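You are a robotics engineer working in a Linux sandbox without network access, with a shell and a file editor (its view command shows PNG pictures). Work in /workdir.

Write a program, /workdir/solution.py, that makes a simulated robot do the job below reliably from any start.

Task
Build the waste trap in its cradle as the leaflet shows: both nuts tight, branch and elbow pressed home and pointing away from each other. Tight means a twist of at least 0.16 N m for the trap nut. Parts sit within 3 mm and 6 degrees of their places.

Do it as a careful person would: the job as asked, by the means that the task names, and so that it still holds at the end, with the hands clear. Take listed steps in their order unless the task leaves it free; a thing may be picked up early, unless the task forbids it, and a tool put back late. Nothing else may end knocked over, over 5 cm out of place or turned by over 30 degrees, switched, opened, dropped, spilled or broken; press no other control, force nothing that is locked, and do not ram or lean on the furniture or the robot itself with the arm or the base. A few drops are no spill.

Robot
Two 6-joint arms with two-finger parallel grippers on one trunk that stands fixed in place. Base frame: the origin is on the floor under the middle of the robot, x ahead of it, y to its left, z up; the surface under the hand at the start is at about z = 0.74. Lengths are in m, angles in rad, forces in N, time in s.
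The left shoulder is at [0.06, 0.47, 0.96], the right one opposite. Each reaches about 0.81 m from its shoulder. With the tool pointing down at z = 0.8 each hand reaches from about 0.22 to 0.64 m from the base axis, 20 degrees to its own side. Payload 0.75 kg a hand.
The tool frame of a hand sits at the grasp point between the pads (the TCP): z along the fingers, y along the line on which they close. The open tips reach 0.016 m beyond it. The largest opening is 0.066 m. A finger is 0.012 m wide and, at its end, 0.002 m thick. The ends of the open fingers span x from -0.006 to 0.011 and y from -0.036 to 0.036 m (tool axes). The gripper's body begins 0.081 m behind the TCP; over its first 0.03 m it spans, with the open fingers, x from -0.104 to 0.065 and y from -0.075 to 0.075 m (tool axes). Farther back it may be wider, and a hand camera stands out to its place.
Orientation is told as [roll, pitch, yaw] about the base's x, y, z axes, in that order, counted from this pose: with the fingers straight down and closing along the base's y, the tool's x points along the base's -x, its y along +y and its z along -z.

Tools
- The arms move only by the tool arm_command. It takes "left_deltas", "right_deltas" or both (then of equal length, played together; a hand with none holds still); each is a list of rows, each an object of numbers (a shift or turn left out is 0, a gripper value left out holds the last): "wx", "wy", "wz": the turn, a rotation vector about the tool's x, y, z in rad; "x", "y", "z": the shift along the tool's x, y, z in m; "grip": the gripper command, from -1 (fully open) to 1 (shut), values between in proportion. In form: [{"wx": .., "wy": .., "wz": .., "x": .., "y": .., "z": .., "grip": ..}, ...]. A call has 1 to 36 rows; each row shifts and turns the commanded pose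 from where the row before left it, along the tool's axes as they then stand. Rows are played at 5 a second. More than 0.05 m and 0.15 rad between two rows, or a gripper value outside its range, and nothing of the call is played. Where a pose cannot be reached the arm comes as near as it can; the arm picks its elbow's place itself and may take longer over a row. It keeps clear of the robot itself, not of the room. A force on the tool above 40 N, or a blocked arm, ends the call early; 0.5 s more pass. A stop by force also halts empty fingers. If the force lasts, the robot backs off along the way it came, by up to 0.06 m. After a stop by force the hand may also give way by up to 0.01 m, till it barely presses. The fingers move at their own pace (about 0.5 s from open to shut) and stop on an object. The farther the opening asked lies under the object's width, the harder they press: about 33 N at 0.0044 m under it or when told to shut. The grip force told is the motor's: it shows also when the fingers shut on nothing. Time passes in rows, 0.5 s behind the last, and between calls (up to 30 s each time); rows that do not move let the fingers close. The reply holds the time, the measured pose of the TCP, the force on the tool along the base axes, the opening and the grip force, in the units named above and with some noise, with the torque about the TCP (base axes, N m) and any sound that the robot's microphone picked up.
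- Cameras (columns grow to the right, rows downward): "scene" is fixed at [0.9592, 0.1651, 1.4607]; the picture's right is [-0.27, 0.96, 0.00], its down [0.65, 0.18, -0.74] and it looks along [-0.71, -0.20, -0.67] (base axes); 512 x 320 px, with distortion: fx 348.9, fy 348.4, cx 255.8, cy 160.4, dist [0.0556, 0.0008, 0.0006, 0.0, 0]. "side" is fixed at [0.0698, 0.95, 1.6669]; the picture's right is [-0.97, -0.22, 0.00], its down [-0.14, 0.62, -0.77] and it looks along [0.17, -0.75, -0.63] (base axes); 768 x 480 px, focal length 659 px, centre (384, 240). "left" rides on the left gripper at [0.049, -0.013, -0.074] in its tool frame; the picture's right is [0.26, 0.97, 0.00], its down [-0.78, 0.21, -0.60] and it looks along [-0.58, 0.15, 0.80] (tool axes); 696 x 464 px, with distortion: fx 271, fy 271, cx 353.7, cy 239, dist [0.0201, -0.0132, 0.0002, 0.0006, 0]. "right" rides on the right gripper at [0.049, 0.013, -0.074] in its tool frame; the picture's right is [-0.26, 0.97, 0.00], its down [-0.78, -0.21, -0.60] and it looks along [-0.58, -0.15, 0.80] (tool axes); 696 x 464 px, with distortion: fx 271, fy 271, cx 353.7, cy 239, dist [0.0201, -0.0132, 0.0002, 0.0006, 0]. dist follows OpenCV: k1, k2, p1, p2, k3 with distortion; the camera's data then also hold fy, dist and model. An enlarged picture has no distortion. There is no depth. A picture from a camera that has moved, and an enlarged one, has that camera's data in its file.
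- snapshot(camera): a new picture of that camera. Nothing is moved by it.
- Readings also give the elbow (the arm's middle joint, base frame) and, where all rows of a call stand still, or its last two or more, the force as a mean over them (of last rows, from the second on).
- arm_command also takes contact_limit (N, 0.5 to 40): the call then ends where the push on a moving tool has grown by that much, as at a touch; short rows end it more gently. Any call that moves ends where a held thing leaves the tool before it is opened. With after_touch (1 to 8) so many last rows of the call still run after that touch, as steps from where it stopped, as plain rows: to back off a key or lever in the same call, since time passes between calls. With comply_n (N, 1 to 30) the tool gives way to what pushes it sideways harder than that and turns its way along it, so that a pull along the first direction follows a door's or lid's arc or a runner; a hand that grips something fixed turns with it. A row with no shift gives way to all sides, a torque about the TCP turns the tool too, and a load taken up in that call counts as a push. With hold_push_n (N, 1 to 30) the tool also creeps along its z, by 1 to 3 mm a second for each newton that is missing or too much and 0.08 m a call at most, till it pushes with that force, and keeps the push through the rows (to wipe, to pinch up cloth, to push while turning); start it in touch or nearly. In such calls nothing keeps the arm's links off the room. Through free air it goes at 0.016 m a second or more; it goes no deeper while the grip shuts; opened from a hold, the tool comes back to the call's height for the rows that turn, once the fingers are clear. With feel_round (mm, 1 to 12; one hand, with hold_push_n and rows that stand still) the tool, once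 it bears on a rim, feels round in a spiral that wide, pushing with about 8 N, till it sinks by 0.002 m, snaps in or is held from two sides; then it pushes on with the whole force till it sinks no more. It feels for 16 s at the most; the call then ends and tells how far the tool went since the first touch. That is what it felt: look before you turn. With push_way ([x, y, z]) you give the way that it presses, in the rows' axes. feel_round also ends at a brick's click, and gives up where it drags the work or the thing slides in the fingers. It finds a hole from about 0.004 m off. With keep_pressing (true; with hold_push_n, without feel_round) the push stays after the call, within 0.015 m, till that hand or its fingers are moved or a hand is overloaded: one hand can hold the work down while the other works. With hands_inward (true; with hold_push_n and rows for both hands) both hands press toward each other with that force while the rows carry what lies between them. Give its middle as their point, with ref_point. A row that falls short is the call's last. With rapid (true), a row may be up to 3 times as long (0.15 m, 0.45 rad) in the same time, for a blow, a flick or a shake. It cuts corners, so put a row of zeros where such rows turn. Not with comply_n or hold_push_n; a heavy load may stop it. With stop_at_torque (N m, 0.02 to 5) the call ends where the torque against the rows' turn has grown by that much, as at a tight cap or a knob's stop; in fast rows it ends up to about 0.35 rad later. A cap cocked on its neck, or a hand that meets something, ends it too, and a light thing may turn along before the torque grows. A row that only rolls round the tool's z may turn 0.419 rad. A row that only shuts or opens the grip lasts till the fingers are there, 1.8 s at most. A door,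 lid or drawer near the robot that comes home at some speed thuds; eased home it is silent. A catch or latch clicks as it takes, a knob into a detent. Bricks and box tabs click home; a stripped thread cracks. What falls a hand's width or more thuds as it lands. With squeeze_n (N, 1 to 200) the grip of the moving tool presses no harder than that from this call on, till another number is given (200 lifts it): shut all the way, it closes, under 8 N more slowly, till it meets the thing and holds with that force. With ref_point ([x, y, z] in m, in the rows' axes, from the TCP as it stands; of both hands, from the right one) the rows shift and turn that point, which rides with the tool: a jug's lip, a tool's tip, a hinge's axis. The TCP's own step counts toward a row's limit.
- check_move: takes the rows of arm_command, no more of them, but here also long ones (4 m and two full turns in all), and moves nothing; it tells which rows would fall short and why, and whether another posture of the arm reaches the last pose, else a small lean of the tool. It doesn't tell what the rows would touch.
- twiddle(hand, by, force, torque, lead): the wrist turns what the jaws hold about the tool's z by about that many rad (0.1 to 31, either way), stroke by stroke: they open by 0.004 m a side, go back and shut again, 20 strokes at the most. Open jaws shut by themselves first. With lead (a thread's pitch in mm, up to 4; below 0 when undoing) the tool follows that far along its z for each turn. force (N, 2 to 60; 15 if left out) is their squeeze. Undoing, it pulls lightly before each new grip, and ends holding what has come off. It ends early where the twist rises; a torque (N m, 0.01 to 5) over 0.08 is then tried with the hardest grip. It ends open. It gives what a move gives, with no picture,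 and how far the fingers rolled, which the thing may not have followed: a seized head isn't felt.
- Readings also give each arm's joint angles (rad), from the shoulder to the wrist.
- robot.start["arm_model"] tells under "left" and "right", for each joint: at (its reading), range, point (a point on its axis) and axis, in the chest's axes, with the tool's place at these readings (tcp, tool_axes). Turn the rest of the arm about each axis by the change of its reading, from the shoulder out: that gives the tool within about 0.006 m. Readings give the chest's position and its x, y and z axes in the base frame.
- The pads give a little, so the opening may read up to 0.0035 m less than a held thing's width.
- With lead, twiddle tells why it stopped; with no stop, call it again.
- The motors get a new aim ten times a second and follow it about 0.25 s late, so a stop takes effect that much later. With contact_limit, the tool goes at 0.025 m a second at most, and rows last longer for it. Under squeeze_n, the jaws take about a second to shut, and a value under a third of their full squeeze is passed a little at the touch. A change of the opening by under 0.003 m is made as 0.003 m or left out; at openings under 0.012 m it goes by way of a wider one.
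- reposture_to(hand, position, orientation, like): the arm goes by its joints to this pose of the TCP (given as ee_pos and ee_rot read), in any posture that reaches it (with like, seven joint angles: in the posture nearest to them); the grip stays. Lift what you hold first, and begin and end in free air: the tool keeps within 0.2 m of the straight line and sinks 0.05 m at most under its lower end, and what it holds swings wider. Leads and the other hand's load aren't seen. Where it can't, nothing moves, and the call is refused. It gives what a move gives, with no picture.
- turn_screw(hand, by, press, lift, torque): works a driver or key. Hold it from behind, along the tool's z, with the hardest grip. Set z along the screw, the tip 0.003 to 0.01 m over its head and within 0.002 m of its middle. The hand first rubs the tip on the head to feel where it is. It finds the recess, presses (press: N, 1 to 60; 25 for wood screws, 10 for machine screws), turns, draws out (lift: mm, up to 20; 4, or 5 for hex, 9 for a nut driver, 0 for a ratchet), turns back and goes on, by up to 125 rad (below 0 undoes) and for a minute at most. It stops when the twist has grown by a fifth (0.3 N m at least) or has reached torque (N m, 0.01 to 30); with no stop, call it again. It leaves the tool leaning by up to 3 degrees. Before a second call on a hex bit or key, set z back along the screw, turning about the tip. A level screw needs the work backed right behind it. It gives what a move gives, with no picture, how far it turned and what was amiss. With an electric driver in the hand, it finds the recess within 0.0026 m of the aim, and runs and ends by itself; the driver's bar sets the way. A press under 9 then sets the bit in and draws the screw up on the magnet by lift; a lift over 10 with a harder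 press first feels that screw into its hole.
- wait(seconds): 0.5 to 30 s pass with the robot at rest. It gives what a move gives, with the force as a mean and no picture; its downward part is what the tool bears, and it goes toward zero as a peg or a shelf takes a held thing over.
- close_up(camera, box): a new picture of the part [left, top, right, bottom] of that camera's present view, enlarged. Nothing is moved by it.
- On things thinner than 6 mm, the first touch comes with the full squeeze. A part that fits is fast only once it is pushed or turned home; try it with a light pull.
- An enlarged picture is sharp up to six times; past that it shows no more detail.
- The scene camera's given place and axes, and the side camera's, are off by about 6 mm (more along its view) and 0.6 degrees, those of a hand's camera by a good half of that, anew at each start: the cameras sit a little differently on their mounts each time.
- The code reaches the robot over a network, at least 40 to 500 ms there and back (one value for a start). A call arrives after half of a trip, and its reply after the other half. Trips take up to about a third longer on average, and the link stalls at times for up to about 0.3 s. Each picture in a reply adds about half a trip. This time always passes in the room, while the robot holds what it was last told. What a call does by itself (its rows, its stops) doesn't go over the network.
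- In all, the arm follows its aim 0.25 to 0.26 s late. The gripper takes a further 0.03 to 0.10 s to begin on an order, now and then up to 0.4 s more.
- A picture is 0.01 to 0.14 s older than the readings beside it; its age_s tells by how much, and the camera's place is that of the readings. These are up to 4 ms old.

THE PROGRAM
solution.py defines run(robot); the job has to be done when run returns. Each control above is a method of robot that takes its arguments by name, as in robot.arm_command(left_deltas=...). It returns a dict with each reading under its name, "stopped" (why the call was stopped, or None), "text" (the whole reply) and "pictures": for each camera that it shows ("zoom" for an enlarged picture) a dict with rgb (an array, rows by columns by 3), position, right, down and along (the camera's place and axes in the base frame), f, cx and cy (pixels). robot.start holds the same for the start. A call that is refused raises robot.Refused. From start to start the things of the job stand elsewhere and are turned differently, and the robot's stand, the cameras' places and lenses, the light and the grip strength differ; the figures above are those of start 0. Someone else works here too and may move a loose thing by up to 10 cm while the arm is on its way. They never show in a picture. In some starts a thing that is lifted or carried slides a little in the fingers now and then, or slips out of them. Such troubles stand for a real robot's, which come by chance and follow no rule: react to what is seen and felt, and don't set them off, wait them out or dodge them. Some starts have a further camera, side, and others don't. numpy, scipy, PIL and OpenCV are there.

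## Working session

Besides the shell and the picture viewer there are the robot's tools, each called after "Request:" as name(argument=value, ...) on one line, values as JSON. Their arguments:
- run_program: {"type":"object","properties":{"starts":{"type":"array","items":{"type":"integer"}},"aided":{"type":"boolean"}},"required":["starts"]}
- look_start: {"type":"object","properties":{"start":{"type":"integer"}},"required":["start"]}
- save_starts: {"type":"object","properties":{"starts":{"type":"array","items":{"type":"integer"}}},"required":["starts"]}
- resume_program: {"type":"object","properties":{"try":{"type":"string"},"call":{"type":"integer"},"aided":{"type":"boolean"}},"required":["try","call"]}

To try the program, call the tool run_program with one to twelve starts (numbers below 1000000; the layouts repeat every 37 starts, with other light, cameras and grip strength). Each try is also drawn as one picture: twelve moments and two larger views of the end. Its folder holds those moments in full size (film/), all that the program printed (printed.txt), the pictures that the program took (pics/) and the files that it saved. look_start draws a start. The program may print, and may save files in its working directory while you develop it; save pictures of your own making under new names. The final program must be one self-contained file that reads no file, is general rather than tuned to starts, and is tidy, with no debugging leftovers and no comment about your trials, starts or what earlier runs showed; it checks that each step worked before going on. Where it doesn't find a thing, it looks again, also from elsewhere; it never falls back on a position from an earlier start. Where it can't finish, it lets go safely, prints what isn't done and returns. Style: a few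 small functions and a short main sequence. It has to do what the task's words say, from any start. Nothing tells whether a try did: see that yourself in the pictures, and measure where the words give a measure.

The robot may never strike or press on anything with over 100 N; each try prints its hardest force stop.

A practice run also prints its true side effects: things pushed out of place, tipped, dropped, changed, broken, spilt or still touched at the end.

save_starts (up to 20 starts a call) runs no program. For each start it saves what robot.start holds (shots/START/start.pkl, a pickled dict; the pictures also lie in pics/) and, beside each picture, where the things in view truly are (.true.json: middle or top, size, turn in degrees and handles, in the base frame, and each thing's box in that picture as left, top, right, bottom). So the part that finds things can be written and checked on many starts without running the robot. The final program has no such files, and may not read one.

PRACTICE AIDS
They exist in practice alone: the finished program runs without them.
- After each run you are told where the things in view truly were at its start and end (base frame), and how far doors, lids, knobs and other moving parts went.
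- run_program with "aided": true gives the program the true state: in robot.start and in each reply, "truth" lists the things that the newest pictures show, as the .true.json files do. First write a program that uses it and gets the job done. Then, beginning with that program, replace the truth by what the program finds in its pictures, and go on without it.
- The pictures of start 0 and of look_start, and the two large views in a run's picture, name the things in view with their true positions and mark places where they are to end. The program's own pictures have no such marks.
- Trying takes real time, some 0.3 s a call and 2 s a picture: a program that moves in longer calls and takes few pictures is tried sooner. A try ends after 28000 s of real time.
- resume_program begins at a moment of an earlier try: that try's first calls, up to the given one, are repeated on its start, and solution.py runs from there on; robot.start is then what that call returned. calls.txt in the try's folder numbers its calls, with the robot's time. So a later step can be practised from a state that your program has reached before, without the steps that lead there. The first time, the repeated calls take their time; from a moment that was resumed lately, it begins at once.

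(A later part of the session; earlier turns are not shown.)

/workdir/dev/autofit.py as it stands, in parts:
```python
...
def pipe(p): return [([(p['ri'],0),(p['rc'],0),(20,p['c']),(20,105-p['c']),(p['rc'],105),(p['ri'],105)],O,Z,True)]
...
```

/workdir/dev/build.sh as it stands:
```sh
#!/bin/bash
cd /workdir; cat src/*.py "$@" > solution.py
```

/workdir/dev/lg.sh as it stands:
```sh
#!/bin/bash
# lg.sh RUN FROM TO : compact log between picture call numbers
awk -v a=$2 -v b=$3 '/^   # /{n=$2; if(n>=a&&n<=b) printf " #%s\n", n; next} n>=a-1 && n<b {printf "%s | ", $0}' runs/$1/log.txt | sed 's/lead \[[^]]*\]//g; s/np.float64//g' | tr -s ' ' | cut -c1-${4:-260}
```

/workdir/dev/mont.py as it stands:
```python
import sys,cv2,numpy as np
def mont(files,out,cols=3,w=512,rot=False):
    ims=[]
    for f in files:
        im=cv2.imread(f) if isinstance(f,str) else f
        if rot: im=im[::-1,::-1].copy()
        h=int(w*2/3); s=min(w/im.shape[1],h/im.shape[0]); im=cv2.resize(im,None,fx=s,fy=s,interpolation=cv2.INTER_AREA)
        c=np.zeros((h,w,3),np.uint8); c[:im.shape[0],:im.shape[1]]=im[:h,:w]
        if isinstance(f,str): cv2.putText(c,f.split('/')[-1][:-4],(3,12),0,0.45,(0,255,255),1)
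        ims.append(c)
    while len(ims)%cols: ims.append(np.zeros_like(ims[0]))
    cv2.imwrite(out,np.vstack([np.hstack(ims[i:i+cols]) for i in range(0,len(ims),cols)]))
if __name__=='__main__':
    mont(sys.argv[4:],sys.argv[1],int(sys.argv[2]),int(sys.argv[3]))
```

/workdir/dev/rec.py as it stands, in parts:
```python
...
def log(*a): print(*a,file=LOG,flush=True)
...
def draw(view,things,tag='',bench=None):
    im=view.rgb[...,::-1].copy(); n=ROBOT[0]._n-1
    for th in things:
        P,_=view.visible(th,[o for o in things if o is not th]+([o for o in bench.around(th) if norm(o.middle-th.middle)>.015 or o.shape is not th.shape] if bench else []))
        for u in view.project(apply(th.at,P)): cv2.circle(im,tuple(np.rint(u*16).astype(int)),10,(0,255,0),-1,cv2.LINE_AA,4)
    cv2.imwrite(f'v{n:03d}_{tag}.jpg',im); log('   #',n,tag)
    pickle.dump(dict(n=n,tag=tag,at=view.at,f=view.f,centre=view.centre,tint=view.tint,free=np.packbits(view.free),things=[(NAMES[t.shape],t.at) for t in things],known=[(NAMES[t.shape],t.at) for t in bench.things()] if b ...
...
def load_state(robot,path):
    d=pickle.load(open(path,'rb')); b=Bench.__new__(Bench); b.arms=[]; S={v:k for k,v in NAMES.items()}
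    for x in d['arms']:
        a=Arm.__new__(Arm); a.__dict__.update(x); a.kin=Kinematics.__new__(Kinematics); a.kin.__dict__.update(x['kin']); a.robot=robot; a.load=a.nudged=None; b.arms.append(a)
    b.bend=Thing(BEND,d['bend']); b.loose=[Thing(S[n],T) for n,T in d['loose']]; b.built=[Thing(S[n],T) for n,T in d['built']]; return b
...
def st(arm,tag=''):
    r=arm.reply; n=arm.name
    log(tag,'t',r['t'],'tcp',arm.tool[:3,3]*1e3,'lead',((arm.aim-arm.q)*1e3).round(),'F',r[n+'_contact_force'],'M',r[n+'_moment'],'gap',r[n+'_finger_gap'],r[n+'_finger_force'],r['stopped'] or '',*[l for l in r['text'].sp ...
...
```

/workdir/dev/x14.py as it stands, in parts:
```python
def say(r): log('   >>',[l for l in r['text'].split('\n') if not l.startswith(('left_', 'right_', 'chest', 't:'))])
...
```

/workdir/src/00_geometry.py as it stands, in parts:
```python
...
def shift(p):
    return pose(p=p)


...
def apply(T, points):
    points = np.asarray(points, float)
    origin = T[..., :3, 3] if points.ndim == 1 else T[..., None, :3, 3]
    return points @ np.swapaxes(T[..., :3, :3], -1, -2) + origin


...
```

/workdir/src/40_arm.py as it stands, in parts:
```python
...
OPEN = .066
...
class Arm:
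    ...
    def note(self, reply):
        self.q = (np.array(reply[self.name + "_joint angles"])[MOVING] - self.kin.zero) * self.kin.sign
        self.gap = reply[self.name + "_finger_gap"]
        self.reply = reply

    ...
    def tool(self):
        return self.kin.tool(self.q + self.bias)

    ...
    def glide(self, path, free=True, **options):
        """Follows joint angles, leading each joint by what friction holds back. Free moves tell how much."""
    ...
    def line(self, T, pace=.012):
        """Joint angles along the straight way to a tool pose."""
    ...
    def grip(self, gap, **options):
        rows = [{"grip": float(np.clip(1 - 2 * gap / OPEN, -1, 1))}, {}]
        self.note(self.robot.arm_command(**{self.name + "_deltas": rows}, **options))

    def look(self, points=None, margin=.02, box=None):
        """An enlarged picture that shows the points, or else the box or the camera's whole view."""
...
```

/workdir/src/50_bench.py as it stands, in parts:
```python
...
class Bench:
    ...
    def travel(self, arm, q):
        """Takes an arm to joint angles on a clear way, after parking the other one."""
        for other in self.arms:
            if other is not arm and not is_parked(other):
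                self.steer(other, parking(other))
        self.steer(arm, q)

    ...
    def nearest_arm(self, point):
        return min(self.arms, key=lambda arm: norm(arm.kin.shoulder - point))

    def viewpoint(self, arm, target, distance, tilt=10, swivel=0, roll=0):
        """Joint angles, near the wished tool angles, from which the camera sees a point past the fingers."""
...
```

```bash
cd /workdir; grep -n "stroke\|swing\|SEAT\|TROUBLE\|== state" runs/031_start0/log.txt | sed 's/lead \[[^]]*\]//' | tr -s ' ' | cut -c1-170 | head -50; echo; grep -h "^stroke\|^swing" runs/031_start{4,2,10}/log.txt | sed 's/lead \[[^]]*\]//; s/tcp \[[^]]*\]//' | tr -s ' ' | cut -c1-130
```

```text
20:== state 33 calibrated
95:SEAT long 0.80 [ 0.38 0.27 -0.69] [ 0.02 -0.03]
146:SEAT short 0.83 [-0.51 1.01 -0.27] [ 0.17 -0.02]
148:== state 142 pipes
192:SEAT washer 0.84 [-0.44 -0.42 -0.15] [-1.29 0.6 ]
194:== state 176 washer
252:SEAT washer 0.87 [ 0.17 0.59 -2.53] [-0.48 -0.65]
254:== state 218 washer
263:TROUBLE nut it is no longer where it was
317:SEAT nut 0.77 [-0.9 -0.01 2.03] [-0.44 0.04]
319:== state 269 nut
320:swing nut left -185 of -240 pitch 22 2.5 [ 0. 0. 15.]
329:stroke 27/28 h -1.3 t 342.1 tcp [405.7 43.57 878.13] F [-14.4, 14.5, -0.3] M [-0.48, -0.41, 0.19] gap 0.0543 15.6 
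337:stroke 27/28 h -2.4 t 360.3 tcp [404.1 41.89 880.21] F [-14.5, 14.0, 0.5] M [-0.53, -0.45, 0.21] gap 0.0546 16.4 
348:stroke 27/28 h -4.7 t 378.1 tcp [406.9 45.02 880.33] F [-15.4, 13.7, 0.6] M [-0.34, -0.4, 0.18] gap 0.0549 15.2 
356:stroke 27/28 h -5.0 t 394.7 tcp [405.9 44.11 878.74] F [-13.9, 14.2, -0.2] M [-0.38, -0.3, 0.18] gap 0.0546 15.6 
361:stroke 27/28 h -7.0 t 411.0 tcp [404.43 42.39 877.43] F [-13.7, 13.8, -0.2] M [-0.31, -0.31, 0.19] gap 0.054 16.3 
372:stroke 27/28 h -8.7 t 429.9 tcp [405.47 43.04 874.86] F [-13.7, 12.0, 0.4] M [-0.24, -0.15, 0.44] gap 0.0543 12.6 
387:stroke 1/28 h -9.8 t 445.4 tcp [402.63 39.06 871.86] F [2.6, -4.6, 5.5] M [0.02, 0.08, 0.15] gap 0.0546 13.3 
393:stroke 6/28 h -9.9 t 453.9 tcp [421.77 45.88 872.78] F [-1.2, 0.7, 3.8] M [0.03, 0.04, 0.02] gap 0.0498 16.4 
409:== state 348 tight
443:SEAT nut 0.34 [ 1.05 -0.67 3.98] [9.09 7.51]
505:TROUBLE nut it is nowhere to be seen
604:TROUBLE nut it is nowhere to be seen
675:TROUBLE nut it is nowhere to be seen
815:TROUBLE nut it is nowhere to be seen
916:TROUBLE nut it is nowhere to be seen
1017:TROUBLE nut it is nowhere to be seen
1158:TROUBLE nut it is nowhere to be seen

swing nut left -222 of -240 pitch 22 2.6 [ 0. 0. 15.]
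stroke 33/34 h 0.0 t 328.1 F [-16.2, 14.9, -0.8] M [-0.44, -0.26, 0.18] gap 0.0544 14.2 
stroke 33/34 h -1.2 t 349.1 F [-16.1, 14.9, -1.6] M [-0.41, -0.31, 0.18] gap 0.0547 13.5 
stroke 33/34 h -2.8 t 370.5 F [-15.3, 14.6, -1.4] M [-0.41, -0.3, 0.17] gap 0.0547 13.8 
stroke 33/34 h -5.1 t 393.4 F [-15.5, 14.4, 0.1] M [-0.46, -0.32, 0.21] gap 0.0547 14.4 
stroke 30/34 h -6.4 t 415.3 F [-2.1, 1.4, 9.2] M [-0.06, -0.27, 0.06] gap 0.0541 14.2 
stroke 1/34 h -7.9 t 427.6 F [3.1, -4.4, 5.0] M [0.1, 0.09, 0.16] gap 0.0547 14.4 
swing nut right -129 of -240 pitch 22 2.2 [ 0. 0. 15.]
stroke 19/20 h 1.2 t 494.3 F [-12.0, -20.8, -2.1] M [0.31, -0.03, 0.17] gap 0.0541 13.5 
stroke 19/20 h -0.3 t 508.7 F [-13.0, -22.0, 0.8] M [0.37, 0.01, 0.17] gap 0.0547 13.6 
stroke 19/20 h -0.4 t 523.3 F [-13.4, -22.0, -0.8] M [0.56, -0.06, 0.2] gap 0.0547 14.3 
stroke 19/20 h -2.6 t 537.9 F [-12.7, -23.0, 0.0] M [0.68, 0.09, 0.18] gap 0.0544 14.3 
stroke 19/20 h -3.1 t 553.2 F [-10.8, -20.1, -0.2] M [0.42, -0.04, 0.16] gap 0.0544 14.0 
stroke 19/20 h -3.7 t 568.1 F [-15.0, -24.8, 0.6] M [0.56, 0.04, 0.18] gap 0.0547 14.0 
stroke 19/20 h -4.7 t 584.2 F [-14.0, -22.9, 2.4] M [0.27, -0.07, 0.18] gap 0.0551 14.3 
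stroke 19/20 h -5.4 t 599.4 F [-13.9, -23.8, 0.7] M [0.46, 0.06, 0.15] gap 0.0544 13.6 
stroke 5/20 h -6.6 t 612.0 F [-0.6, -0.1, 5.9] M [-0.16, 0.12, 0.11] gap 0.0541 13.6 
stroke 2/20 h -7.6 t 619.6 F [5.7, 6.3, 7.8] M [-0.16, 0.15, 0.06] gap 0.0547 13.7 
swing nut right -166 of -240 pitch 15 2.3 [ 0. 0. 15.]
stroke 25/26 h -0.5 t 357.1 F [-10.0, -12.5, -0.8] M [0.34, -0.29, 0.19] gap 0.054 15.9 
stroke 25/26 h -1.9 t 373.0 F [-10.9, -14.5, -0.1] M [0.44, -0.06, 0.14] gap 0.0547 13.2 
stroke 25/26 h -2.4 t 392.8 F [-11.3, -14.6, -0.1] M [0.23, -0.27, 0.16] gap 0.0544 12.0 
stroke 25/26 h -3.8 t 408.7 F [-10.8, -13.4, -0.5] M [0.22, -0.27, 0.15] gap 0.0544 12.8 
stroke 25/26 h -6.1 t 425.0 F [-9.9, -11.2, 0.4] M [0.38, -0.14, 0.11] gap 0.0547 12.3 
stroke 25/26 h -6.9 t 443.5 F [-10.9, -14.9, 0.2] M [0.25, -0.22, 0.2] gap 0.0542 13.1 
stroke 14/26 h -8.9 t 460.1 F [-1.7, -1.9, 6.5] M [-0.09, -0.18, -0.1] gap 0.0542 14.5 
stroke 1/26 h -8.8 t 469.1 F [0.3, 0.6, 6.2] M [-0.18, 0.18, 0.02] gap 0.0538 15.7 
swing nut right -185 of -240 pitch 22 2.8 [ 0. 0. 15.]
stroke 27/28 h -1.1 t 570.6 F [-10.6, -11.3, -0.1] M [0.34, -0.04, 0.11] gap 0.0545 12.6 
stroke 27/28 h -1.4 t 589.2 F [-14.1, -12.1, 2.6] M [0.37, -0.16, 0.09] gap 0.0542 15.8 
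stroke 27/28 h -3.4 t 609.5 F [-12.6, -11.5, 2.2] M [0.54, -0.08, 0.11] gap 0.0542 16.8 
stroke 27/28 h -5.3 t 628.3 F [-12.2, -11.8, 1.1] M [0.46, 0.0, 0.06] gap 0.0547 12.5 
stroke 27/28 h -6.8 t 650.0 F [-10.0, -10.8, 0.6] M [0.4, -0.08, 0.08] gap 0.0549 12.6 
stroke 27/28 h -8.2 t 669.7 F [-8.4, -9.6, -0.2] M [0.39, -0.08, 0.52] gap 0.0542 15.1 
stroke 0/28 h -9.4 t 684.5 F [0.9, 0.5, 5.7] M [-0.02, 0.17, 0.03] gap 0.0547 13.7 
stroke 1/28 h -9.6 t 690.6 F [0.7, 0.6, 5.2] M [0.0, 0.26, -0.01] gap 0.0547 12.9 
swing nut left -129 of -240 pitch 22 2.0 [ 0. 0. 15.]
stroke 19/20 h -0.1 t 628.7 F [-19.6, 14.1, -0.1] M [-0.06, -0.59, 0.16] gap 0.055 12.6 
stroke 19/20 h -2.4 t 643.6 F [-17.7, 12.2, 0.0] M [-0.09, -0.64, 0.19] gap 0.0545 16.0 
stroke 19/20 h -2.5 t 657.1 F [-15.4, 10.7, -0.6] M [-0.24, -0.75, 0.21] gap 0.054 12.9 
stroke 19/20 h -3.9 t 676.2 F [-18.9, 12.3, 0.4] M [-0.19, -0.68, 0.15] gap 0.0547 13.0 
stroke 19/20 h -5.7 t 690.6 F [-18.3, 12.3, 0.5] M [-0.19, -0.71, 0.13] gap 0.0547 12.6 
stroke 19/20 h -5.4 t 704.9 F [-19.4, 13.7, -0.2] M [-0.15, -0.5, 0.14] gap 0.0545 12.2 
stroke 19/20 h -6.5 t 718.5 F [-20.0, 12.8, 0.7] M [-0.13, -0.62, 0.13] gap 0.0542 16.3 
stroke 19/20 h -7.4 t 736.6 F [-18.2, 11.9, -0.5] M [-0.23, -0.69, 0.17] gap 0.0547 13.0 
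stroke 6/20 h -9.0 t 750.4 F [-0.5, 0.8, 5.1] M [0.13, -0.08, 0.03] gap 0.055 12.8 
stroke 2/20 h -9.5 t 757.9 F [-1.2, 1.1, 4.4] M [0.07, 0.03, 0.09] gap 0.054 14.9 
swing nut right -92 of -240 pitch 37 1.2 [ 0. 0. 15.]
stroke 14/15 h -0.3 t 877.2 F [-14.0, -21.0, 0.7] M [0.33, -0.21, 0.21] gap 0.0542 12.9 
stroke 14/15 h -0.8 t 890.1 F [-14.5, -20.8, -0.1] M [0.36, -0.32, 0.25] gap 0.054 12.4 
stroke 14/15 h -2.6 t 905.2 F [-13.1, -20.2, 0.3] M [0.4, -0.15, 0.25] gap 0.054 15.9 
stroke 14/15 h -2.4 t 918.1 F [-14.6, -21.8, 1.5] M [0.23, -0.09, 0.23] gap 0.0542 16.4 
stroke 14/15 h -3.3 t 932.1 F [-12.5, -19.3, 0.3] M [0.25, -0.07, 0.25] gap 0.0545 12.0 
stroke 14/15 h -4.5 t 948.8 F [-9.7, -17.8, 1.0] M [0.48, -0.11, 0.25] gap 0.0545 12.6 
stroke 14/15 h -5.6 t 962.5 F [-10.8, -17.3, 2.4] M [0.47, -0.08, 0.24] gap 0.0547 16.0 
stroke 14/15 h -6.3 t 976.7 F [-9.9, -17.1, 2.8] M [0.37, -0.09, 0.24] gap 0.055 12.7 
stroke 14/15 h -6.8 t 992.6 F [-12.6, -20.0, 3.0] M [0.34, -0.15, 0.26] gap 0.055 12.9 
stroke 14/15 h -7.9 t 1012.2 F [-4.1, -5.6, 5.7] M [0.06, 0.11, 0.08] gap 0.055 12.5 
stroke 14/15 h -8.7 t 1026.7 F [-3.1, -4.5, 4.9] M [0.02, 0.1, 0.04] gap 0.0552 12.4 
stroke 14/15 h -7.9 t 1041.1 F [-12.8, -20.8, 2.0] M [0.21, -0.15, 0.71] gap 0.054 14.1 
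stroke 1/15 h -9.0 t 1052.2 F [4.4, 2.8, 5.0] M [0.0, 0.29, 0.21] gap 0.0547 13.6 
stroke 1/15 h -9.6 t 1060.7 F [-2.2, -1.2, 2.5] M [0.07, 0.01, -0.07] gap 0.0545 13.3 
swing branch left -8 of -8 pitch 15 3.7 [ 0. 0. 57.]
swing branch left -102 of -102 pitch 15 3.7 [ 0. 0. 12.]
```

```bash
cd /workdir; dev/lg.sh 031_start0 310 372 250; cd runs/031_start0;  python3 ../../dev/mont.py /tmp/m.png 4 480 $(ls v32[2-9]* v33* v34* | tail -11) $(ls v3[5-9]*seat* | head -1)
```

```text
 #311
 miss [2.89 2.03 2.77] | relook nut True 0.81 [-0.17 0.07 -0.49] [403.54 41.26 866.45] | #313
 miss [ 2. 1.26 -0.15] | relook nut True 0.81 [-0.62 -0.05 -0.6 ] [402.91 41.21 865.84] | #315
 miss [ 0.02 0.16 -0.44] | shut t 422.9 tcp [403.93 41.4 875.28] F [2.3, -1.3, 2.7] M [0.14, 0.22, 0.16] gap 0.0543 12.6 | stroke 27/28 h -8.7 t 429.9 tcp [405.47 43.04 874.86] F [-13.7, 12.0, 0.4] M [-0.24, -0.15, 0.44] gap 0.0543 12.6 | relook nut 
 miss [-7.58 -4.43 7.12] | relook nut True 0.78 [-1.13 -0.59 -1.51] [404.77 39.55 865.31] | #322
 miss [ 8.71 5.58 -0.41] | relook nut True 0.79 [ 0.66 0.47 -0.42] [405.43 40.02 864.88] | #324
 miss [3.35 1.98 1.02] | relook nut True 0.80 [-0.09 0.19 -0.18] [405.34 40.21 864.71] | #326
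 miss [-0.41 -0.34 -0.02] | shut t 443.4 tcp [405.33 40.94 872.92] F [-9.3, 19.6, 1.1] M [-0.29, -0.32, -0.19] gap 0.0543 12.8 | STOP stopped in row 3 (left hand): the torque grew by the amount asked; the commanded pose is now the measured one ["left
 miss [-0.29 -0.97 -2.26] | shut t 449.9 tcp [406.27 42.12 871.07] F [1.9, -6.1, 6.2] M [0.32, 0.4, 0.2] gap 0.0543 12.6 | STOP stopped in row 8 (left hand): the torque grew by the amount asked; the commanded pose is now the measured one ["left joint
 miss [-7.63 -4.19 0.25] | relook nut True 0.71 [ 1.55 -1.53 0.34] [408.05 38.02 867.82] | #340
 miss [-9.26 -4.66 -0.15] | relook nut True 0.66 [ 2.52 -0.98 -2.31] [410.57 37.04 865.5 ] | #342
 miss [11.81 2.69 -2.38] | relook nut True 0.70 [ 0.2 0.84 -1.39] [410.77 37.88 864.11] | #344
 miss [5.12 2.84 0.53] | relook nut True 0.68 [ 0.61 -0.28 0.98] [411.38 37.6 865.1 ] | #346
 miss [-0.47 -1.23 -0.95] | == state 348 tight | plan nut right cost 1.2 pitch -0 lean 1 [ 0. 0. 15.] 1 | relook nut True 0.79 [12.98 -0.91 -1.01] [ 500.53 -238.42 772.07] | #353
plan nut right cost 1.4 pitch -0 lean 0 [ 0. 0. 15.] 1 | plan nut right cost 1.4 pitch -0 lean 0 [ 0. 0. 15.] 1 | relook nut True 0.78 [-0.37 0.19 -0.92] [ 500.16 -238.23 771.15] | #356
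relook nut True 0.86 [ 0.41 0.18 -0.31] [ 500.57 -238.05 770.83] | #358
relook nut True 0.86 [ 0.43 0.32 -0.1 ] [ 501. -237.72 770.73] | #360
 miss [0.53 0.46 1.17] | shut t 484.5 tcp [ 504.1 -236.59 779.93] F [-1.7, -2.0, 6.1] M [0.19, 0.13, -0.01] gap 0.0543 33.4 | load 0.84 gap 0.0543 [-0.17 -0.81 0.09] [0.63 0.3 ] | #363
carry [0.12] [1] lean 0 yaw 45 | load 0.80 gap 0.0546 [ 0.09 -0.07 -0.44] [-0.55 0.65] | base 0.75 [ 9.85 -4.04 -0.16] [ 2.24 -0.07] | #367
lower [-8.03 2.76 19.75] [ 2. -11. 10. 5. -7. -4.] | load 0.79 gap 0.0546 [ 1.03 -0.27 -0.78] [-1.49 3.18] | base 0.52 [ 5.27 -7.39 14.9 ] [-0.33 -0.7 ] | #369
lower [1.93 7.29 4.94] [-12. 12. 16. 8. -15. -10.] | load 0.78 gap 0.0546 [-0.01 -0.07 0.03] [0.79 0.59] | base 0.53 [ 9.11 -4.19 1.06] [ 6.1 -4.33] | #371
lower [-2.81 -3.82 18.54] [ -1. -56. 10. 2. -10. -6.] | load 0.64 gap 0.0546 [ 0.2 -0.03 -0.22] [0.62 0.13] | base 0.79 [ 7.84 -4.2 -0.74] [0.07 0.05] | 
```

View /tmp/m.png

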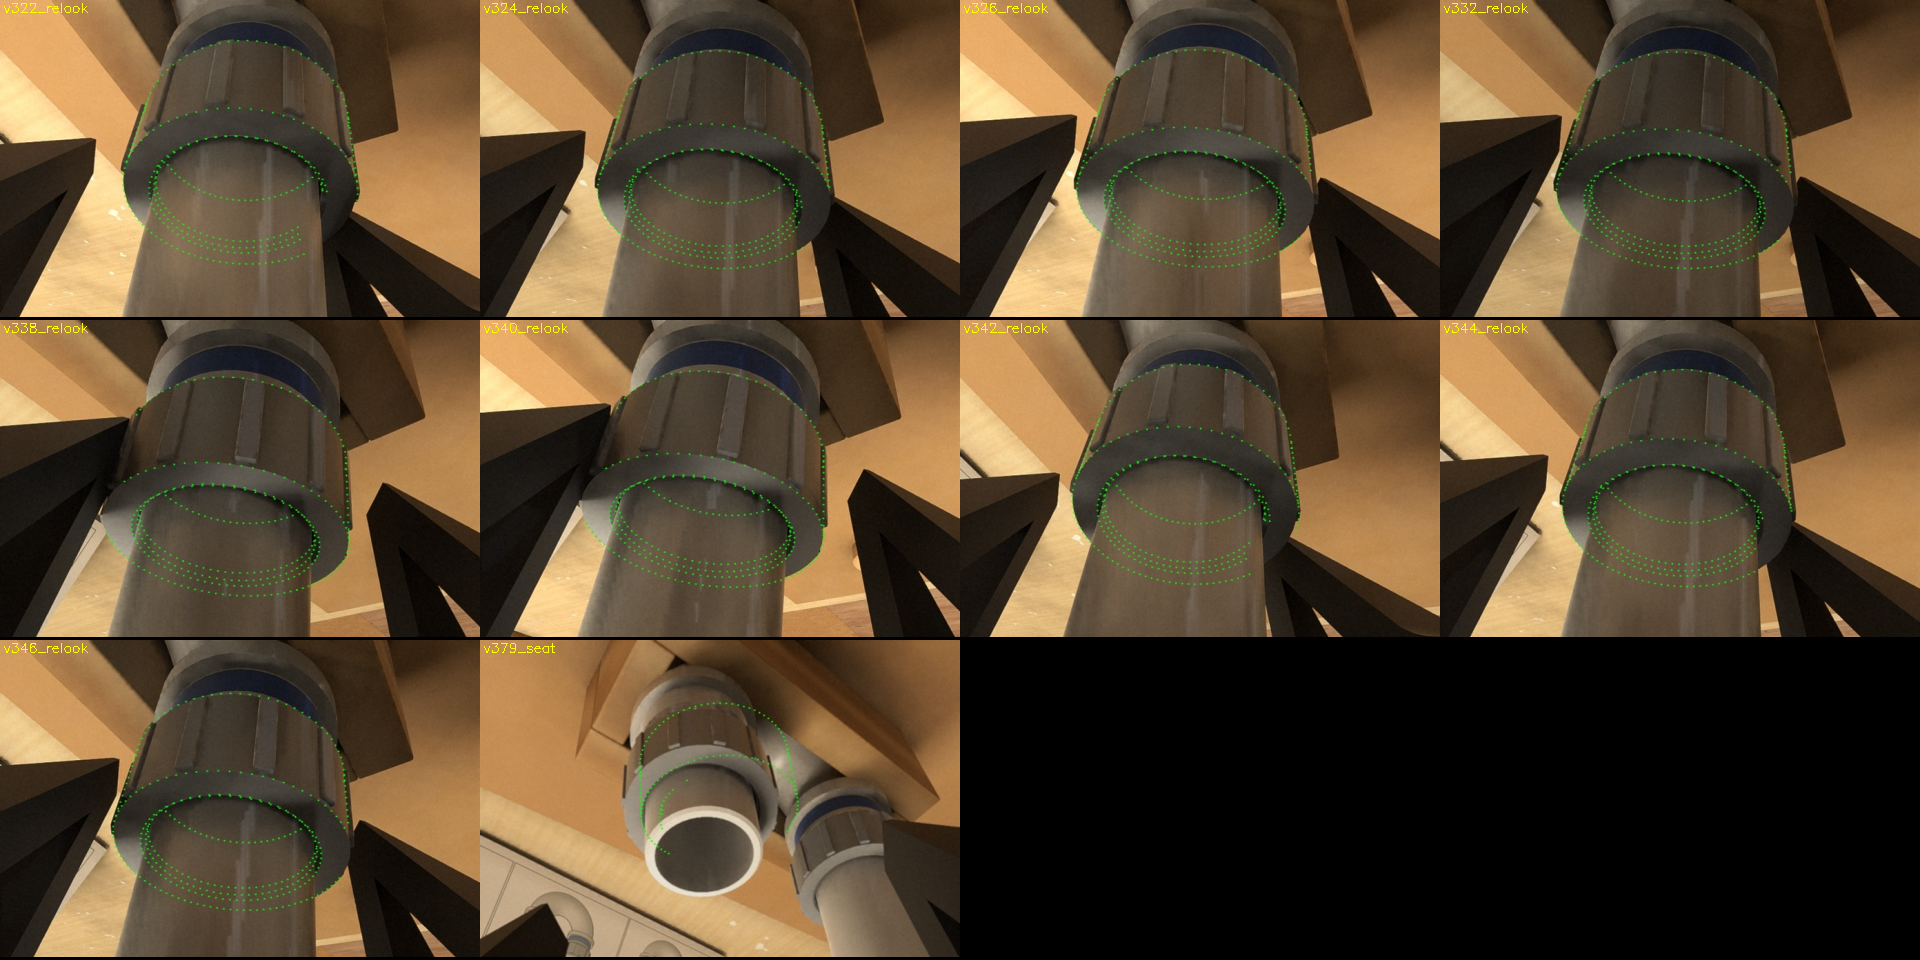

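```bash
cd /workdir; cat > dev/x15.py <<'EOF'
@guard
def run(robot):
    bench=load_state(robot,'/workdir/runs/031_start23/state158.pkl'); arm=bench.arms[1]
    arm.note(robot.start); arm.aim=arm.q+np.array([-1,-23,-5,1,1,1])*1e-3; pipe=bench.built[0]
    def shot(tag):
        st(arm,tag); say(arm.reply); v=arm.look(pipe.skin,.03); draw(v,[],tag)
    shot('before')
    arm.grip(arm.gap+.009); shot('opened')
    arm.glide(arm.line(shift(.03*Z)@arm.tool,.006),free=False); shot('lifted')
    arm.grip(OPEN); shot('wide')
    mouth=apply(pipe.at,.105*Z); a=bench.nearest_arm(mouth); log(a.name)
    q=bench.viewpoint(a,mouth-.3*.075*Z,.19,20); log(arm.q,q,a.kin.tool(q+a.bias)[:3,3],arm.tool[:3,3],pipe.at[:3,3])
    bench.travel(a,q); shot('viewpoint')
EOF
dev/build.sh dev/rec.py dev/x15.py
```

```text
(no output)
```

Request:
resume_program(try="031_start23", call=187)

```text
start 23: the program ran to its end; ended at 269 s after 0 calls; force stops 0; side effects: trap long is still touched; trap washer0 is still touched; picture: runs/032_start23/film.png
truly, at the start (base frame, m): long pipe middle [0.419, -0.086, 0.81], turned -40.0 degrees; sealing washer middle [0.44, 0.05, 0.771], turned -90.0 degrees; short pipe middle [0.515, -0.392, 0.794], turned 158.0 degrees; sealing washer middle [0.44, -0.25, 0.771], turned -90.0 degrees; trap nut middle [0.393, 0.223, 0.769], turned 39.0 degrees; appliance branch middle [0.64, 0.159, 0.777], turned 160.0 degrees; trap nut middle [0.42, -0.433, 0.769], turned -143.0 degrees; outlet elbow middle [0.654, -0.404, 0.781], turned -2.0 degrees; trap bend middle [0.55, -0.1, 0.811], turned -90.0 degrees; waste trap board middle [0.51, -0.1, 0.782], turned -90.0 degrees
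truly, at the end (base frame, m): long pipe middle [0.55, -0.056, 0.886], turned -8.0 degrees; sealing washer middle [0.55, -0.055, 0.939], turned -125.0 degrees; short pipe middle [0.55, -0.146, 0.869], turned 165.0 degrees; sealing washer middle [0.44, -0.25, 0.771], turned -90.0 degrees; trap nut middle [0.393, 0.223, 0.769], turned 39.0 degrees; appliance branch middle [0.64, 0.159, 0.777], turned 160.0 degrees; trap nut middle [0.42, -0.433, 0.769], turned -143.0 degrees; outlet elbow middle [0.654, -0.404, 0.781], turned -2.0 degrees; trap bend middle [0.55, -0.101, 0.811], turned -90.0 degrees; waste trap board middle [0.51, -0.1, 0.782], turned -90.0 degrees; leaflet middle [0.835, -0.041, 0.873], turned -81.0 degrees
```

```bash
cd /workdir; cat runs/032_start23/log.txt
```

```text
before t 269.2 tcp [542.6  -34.79 953.39] lead [ -1. -23.  -5.   1.   1.   1.] F [14.4, 13.5, 6.2] M [-0.14, 0.24, -0.01] gap 0.0022 30.4 
Traceback (most recent call last):
  File "solution.py", line 1443, in run
    try: f(robot)
         ~^^^^^^^
  File "solution.py", line 1452, in run
    shot('before')
    ~~~~^^^^^^^^^^
  File "solution.py", line 1451, in shot
    st(arm,tag); say(arm.reply); v=arm.look(pipe.skin,.03); draw(v,[],tag)
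                 ^^^
NameError: name 'say' is not defined
```

```bash
cd /workdir; head -1 dev/x14.py >> dev/rec.py; dev/build.sh dev/rec.py dev/x15.py
```

```text
(no output)
```

Request:
resume_program(try="031_start23", call=187)

```text
start 23: the program ran to its end; ended at 279 s after 9 calls; force stops 0; side effects: trap long is still touched; picture: runs/033_start23/film.png
truly, at the start (base frame, m): long pipe middle [0.419, -0.086, 0.81], turned -40.0 degrees; sealing washer middle [0.44, 0.05, 0.771], turned -90.0 degrees; short pipe middle [0.515, -0.392, 0.794], turned 158.0 degrees; sealing washer middle [0.44, -0.25, 0.771], turned -90.0 degrees; trap nut middle [0.393, 0.223, 0.769], turned 39.0 degrees; appliance branch middle [0.64, 0.159, 0.777], turned 160.0 degrees; trap nut middle [0.42, -0.433, 0.769], turned -143.0 degrees; outlet elbow middle [0.654, -0.404, 0.781], turned -2.0 degrees; trap bend middle [0.55, -0.1, 0.811], turned -90.0 degrees; waste trap board middle [0.51, -0.1, 0.782], turned -90.0 degrees
truly, at the end (base frame, m): long pipe middle [0.539, -0.085, 0.927], turned -10.0 degrees; sealing washer middle [0.528, -0.104, 0.972], turned -122.0 degrees; short pipe middle [0.547, -0.156, 0.873], turned 165.0 degrees; sealing washer middle [0.44, -0.25, 0.771], turned -90.0 degrees; trap nut middle [0.393, 0.223, 0.769], turned 39.0 degrees; appliance branch middle [0.64, 0.159, 0.777], turned 160.0 degrees; trap nut middle [0.42, -0.433, 0.769], turned -143.0 degrees; outlet elbow middle [0.654, -0.404, 0.781], turned -2.0 degrees; trap bend middle [0.549, -0.1, 0.826], turned -90.0 degrees; waste trap board middle [0.51, -0.1, 0.782], turned -90.0 degrees; leaflet middle [0.835, -0.041, 0.873], turned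 -81.0 degrees
```

```bash
cd /workdir; cat runs/033_start23/log.txt | cut -c1-250; python3 dev/mont.py /tmp/m.png 3 520 runs/033_start23/v*.jpg
```

```text
before t 269.2 tcp [542.6  -34.79 953.39] lead [ -1. -23.  -5.   1.   1.   1.] F [14.4, 13.5, 6.2] M [-0.14, 0.24, -0.01] gap 0.0022 30.4 
   >> ["right joints allow a turn about the tool's z of: [3.142, -2.793]"]
   # 1 before
opened t 270.9 tcp [539.99 -32.74 952.58] lead [ -5. -22.  -9.  -3.   2.   3.] F [7.8, 8.8, 2.9] M [0.13, -0.21, 0.0] gap 0.011 0.1 
   >> ["right joints allow a turn about the tool's z of: [3.142, -2.793]"]
   # 3 opened
lifted t 273.5 tcp [541.4  -34.54 976.61] lead [ -3. -10. -13.   0.   0.  -0.] F [-18.0, -15.0, -5.8] M [0.18, -0.2, 0.01] gap 0.0112 0.1 
   >> ["right joints allow a turn about the tool's z of: [3.142, -2.793]"]
   # 5 lifted
wide t 275.6 tcp [541.89 -35.29 978.93] lead [ -1. -12.  -1.  -2. -12.  -0.] F [-19.0, -14.6, -5.7] M [0.19, -0.23, -0.05] gap 0.066 0.1 
   >> ["right joints allow a turn about the tool's z of: [3.142, -2.793]"]
   # 7 wide
right
[ 0.72 -0.62  0.57  0.01  1.15 -0.14] [ 0.71 -0.91  0.97 -0.04  1.04 -0.06] [ 0.51 -0.09  1.01] [ 0.54 -0.04  0.98] [ 0.56 -0.05  0.83]
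viewpoint t 278.6 tcp [509.45 -82.03 979.54] lead [ -8. -52.   4.  -4.   3.  17.] F [18.9, 20.0, 1.8] M [-0.1, 0.26, 0.27] gap 0.0658 0.2 
   >> []
   # 9 viewpoint
```

View /tmp/m.png

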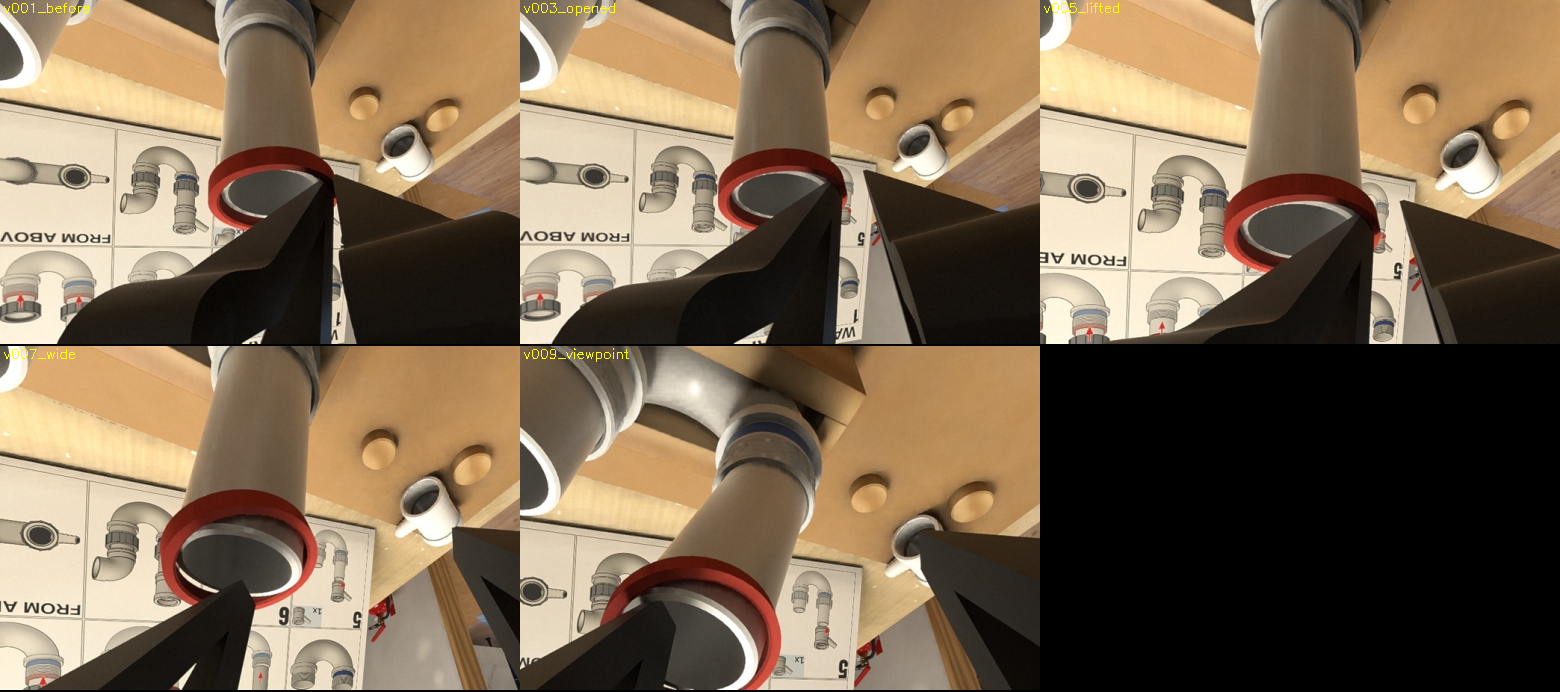

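```bash
cd /workdir; for r in runs/030_* runs/031_*; do awk -v r=$r '/^carry/{lean=$0; sub(/.*lean /,"",lean); sub(/ yaw.*/,"",lean); a="";b="";c=""} /^  load/{ld=$0; sub(/.*\] \[/,"[",ld)} /^lower/{a=b;b=c;c=$0; sub(/\] .*/,"]",c); sub(/lower /,"",c)} /^SEAT washer/{print r, lean, b,c, "tilt",ld, "=>", $0}' $r/log.txt; done | tr -s ' ' | cut -c6-200; dev/lg.sh 031_start7 200 260 200 | grep -A3 -B3 SEAT
```

```text
030_start0 16 [0.5 0.66 2.01] [ 0.59 -0.05 -2.01] tilt [0.49 0.48] => SEAT washer 0.80 [ 0.23 -0.43 -0.63] [2.22 0.63]
030_start0 9 [-0.64 -0.51 3.87] [ 0.56 0.64 -2.63] tilt [ 0.59 -0.33] => SEAT washer 0.82 [ 1. 0.32 33.35] [ 8.92 -5.92]
030_start1 14 [ 0.87 -0.11 2.53] [ 0.15 0.34 -3.13] tilt [4.08 0.33] => SEAT washer 0.83 [-1.59 -0.49 -1.74] [ 2.53 10.86]
030_start1 2 [-0.8 -0.27 4.61] [-0.55 1.01 -6.29] tilt [-0.42 -0.54] => SEAT washer 0.79 [ 0.74 0.73 -1.58] [ 5.66 -9.06]
030_start2 9 [-0.06 -0.07 0.64] [ 0.78 0.42 -2.94] tilt [4.14 2.35] => SEAT washer 0.55 [ 0.44 1.57 66.91] [11.31 -3.1 ]
030_start2 1 [ 0.79 -0.38 -1.6 ] [ 0.25 -0.22 -4.01] tilt [1.94 1.65] => SEAT washer 0.87 [ 0.06 0.41 -0.64] [ 4.29 -3.72]
031_start0 8 [ 0.65 0.12 -1.43] [ 0.49 0.29 -4.47] tilt [0.31 0.44] => SEAT washer 0.84 [-0.44 -0.42 -0.15] [-1.29 0.6 ]
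031_start0 7 [ 0.12 0.19 -1.47] [ 0.19 0.1 -1.62] tilt [-0.2 0.18] => SEAT washer 0.87 [ 0.17 0.59 -2.53] [-0.48 -0.65]
031_start10 16 [ 0.22 -0.35 0.59] [ 0.52 0.22 -3.1 ] tilt [ 0.93 -0.69] => SEAT washer 0.85 [-0.2 -1.42 -2.19] [-1.06 -0.5 ]
031_start10 31 [-0.81 -0.11 -0.53] [ 0.29 -0.54 -1.44] tilt [-0.85 -1.55] => SEAT washer 0.90 [ 1.68 -0.46 -0.69] [-0.56 -0.29]
031_start2 8 [ 0.41 -0.53 -1.37] [ 0.53 -0.33 -1.69] tilt [1.57 1.98] => SEAT washer 0.87 [-0.09 -0.34 -1.85] [-0.07 -0.32]
031_start2 9 [-0.13 -0.39 -0.15] [ 0.09 -0.38 -1.92] tilt [ 0.04 -0.22] => SEAT washer 0.90 [-0.52 -1.26 -1.65] [ 0.36 -0.56]
031_start23 31 [0.2 0.69 3.69] [-0.39 0.49 -2.65] tilt [-2.35 1.87] => SEAT washer 0.01 [ 0.03 -0.63 72.33] [-1.32 1.12]
031_start23 32 [-0.33 0.08 8.54] [ 0.08 1.44 -3.11] tilt [-0.02 -0.16] => SEAT washer 0.94 [ 0.75 -0.58 -1.33] [-0.12 -0.25]
031_start4 9 [-0.99 -0.01 4.61] [-0.68 0.62 -2.94] tilt [0.48 0.03] => SEAT washer 0.90 [ 0.06 -0.16 -0.57] [-1.18 -0.38]
031_start4 20 [-0.19 -0.37 2.36] [ 0.31 0.48 -4.23] tilt [ 0.82 -0.92] => SEAT washer 0.85 [-1.16 -0.33 -2.42] [-0.49 0.26]
031_start7 16 [ 0.13 -0.16 1.35] [ 0.45 -1.03 -3.07] tilt [ 1.06 -1.43] => SEAT washer 0.43 [-0.77 -0.27 1.27] [-11.34 6.69]
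031_start7 16 [ 0.58 -0.08 -2. ] [ 0.8 0.01 -2.14] tilt [1.44 2.21] => SEAT washer 0.69 [-0.75 -1.43 5.32] [ 0.63 -0.56]
carry [0.] [1] lean 16 yaw 75 | load 0.92 gap 0.002 [ 0.28 -0.11 0.46] [1.28 2.39] | base 0.82 [-1.01 -1.03 -0.51] [1.87 0.25] | #221
lower [-1.1 0.66 8.71] [ -2. -23. 2. -2. -7. 6.] | load 0.93 gap 0.002 [ 0.03 0.03 -0. ] [1.33 2.27] | base 0.82 [-1.84 -0.61 0.95] [ 0.36 -0.23] | #223
lower [ 0.58 -0.08 -2. ] [ -4. -17. -7. 2. 1. 4.] | load 0.92 gap 0.002 [ 0.06 -0.04 -0.03] [1.44 2.21] | base 0.89 [-1.95 -0.65 0.26] [ 0.6 -0.12] | #225
lower [ 0.8 0.01 -2.14] [ -3. -17. -3. 3. -3. 0.] | SEAT washer 0.69 [-0.75 -1.43 5.32] [ 0.63 -0.56] | #230
== state 230 washer | #233
 #236
relook nut True 0.76 [ 1.54 0.41 -0.8 ] [ 485.42 -108.65 773.94] | #239
```

```bash
cd /workdir; grep -A1 "SEAT washer" runs/031_start7/log.txt runs/030_start1/log.txt runs/030_start0/log.txt | cut -c1-120;  python3 dev/mont.py /tmp/m.png 4 480 $(ls runs/031_start7/v*seat* | sed -n '3,4p') $(ls runs/030_start1/v*seat* | sed -n '3,4p') $(ls runs/030_start0/v*seat* | sed -n '3,4p')  $(ls runs/031_start4/v*seat* | sed -n '3,4p')
```

```text
runs/031_start7/log.txt:SEAT washer 0.43 [-0.77 -0.27  1.27] [-11.34   6.69]
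runs/031_start7/log.txt-   # 200 seat
--
runs/031_start7/log.txt:SEAT washer 0.69 [-0.75 -1.43  5.32] [ 0.63 -0.56]
runs/031_start7/log.txt-   # 230 seat
--
runs/030_start1/log.txt:SEAT washer 0.83 [-1.59 -0.49 -1.74] [ 2.53 10.86]
runs/030_start1/log.txt-== state 325 washer
--
runs/030_start1/log.txt:SEAT washer 0.79 [ 0.74  0.73 -1.58] [ 5.66 -9.06]
runs/030_start1/log.txt-== state 353 washer
--
runs/030_start0/log.txt:SEAT washer 0.80 [ 0.23 -0.43 -0.63] [2.22 0.63]
runs/030_start0/log.txt-== state 218 washer
--
runs/030_start0/log.txt:SEAT washer 0.82 [ 1.    0.32 33.35] [ 8.92 -5.92]
runs/030_start0/log.txt-== state 252 washer
```

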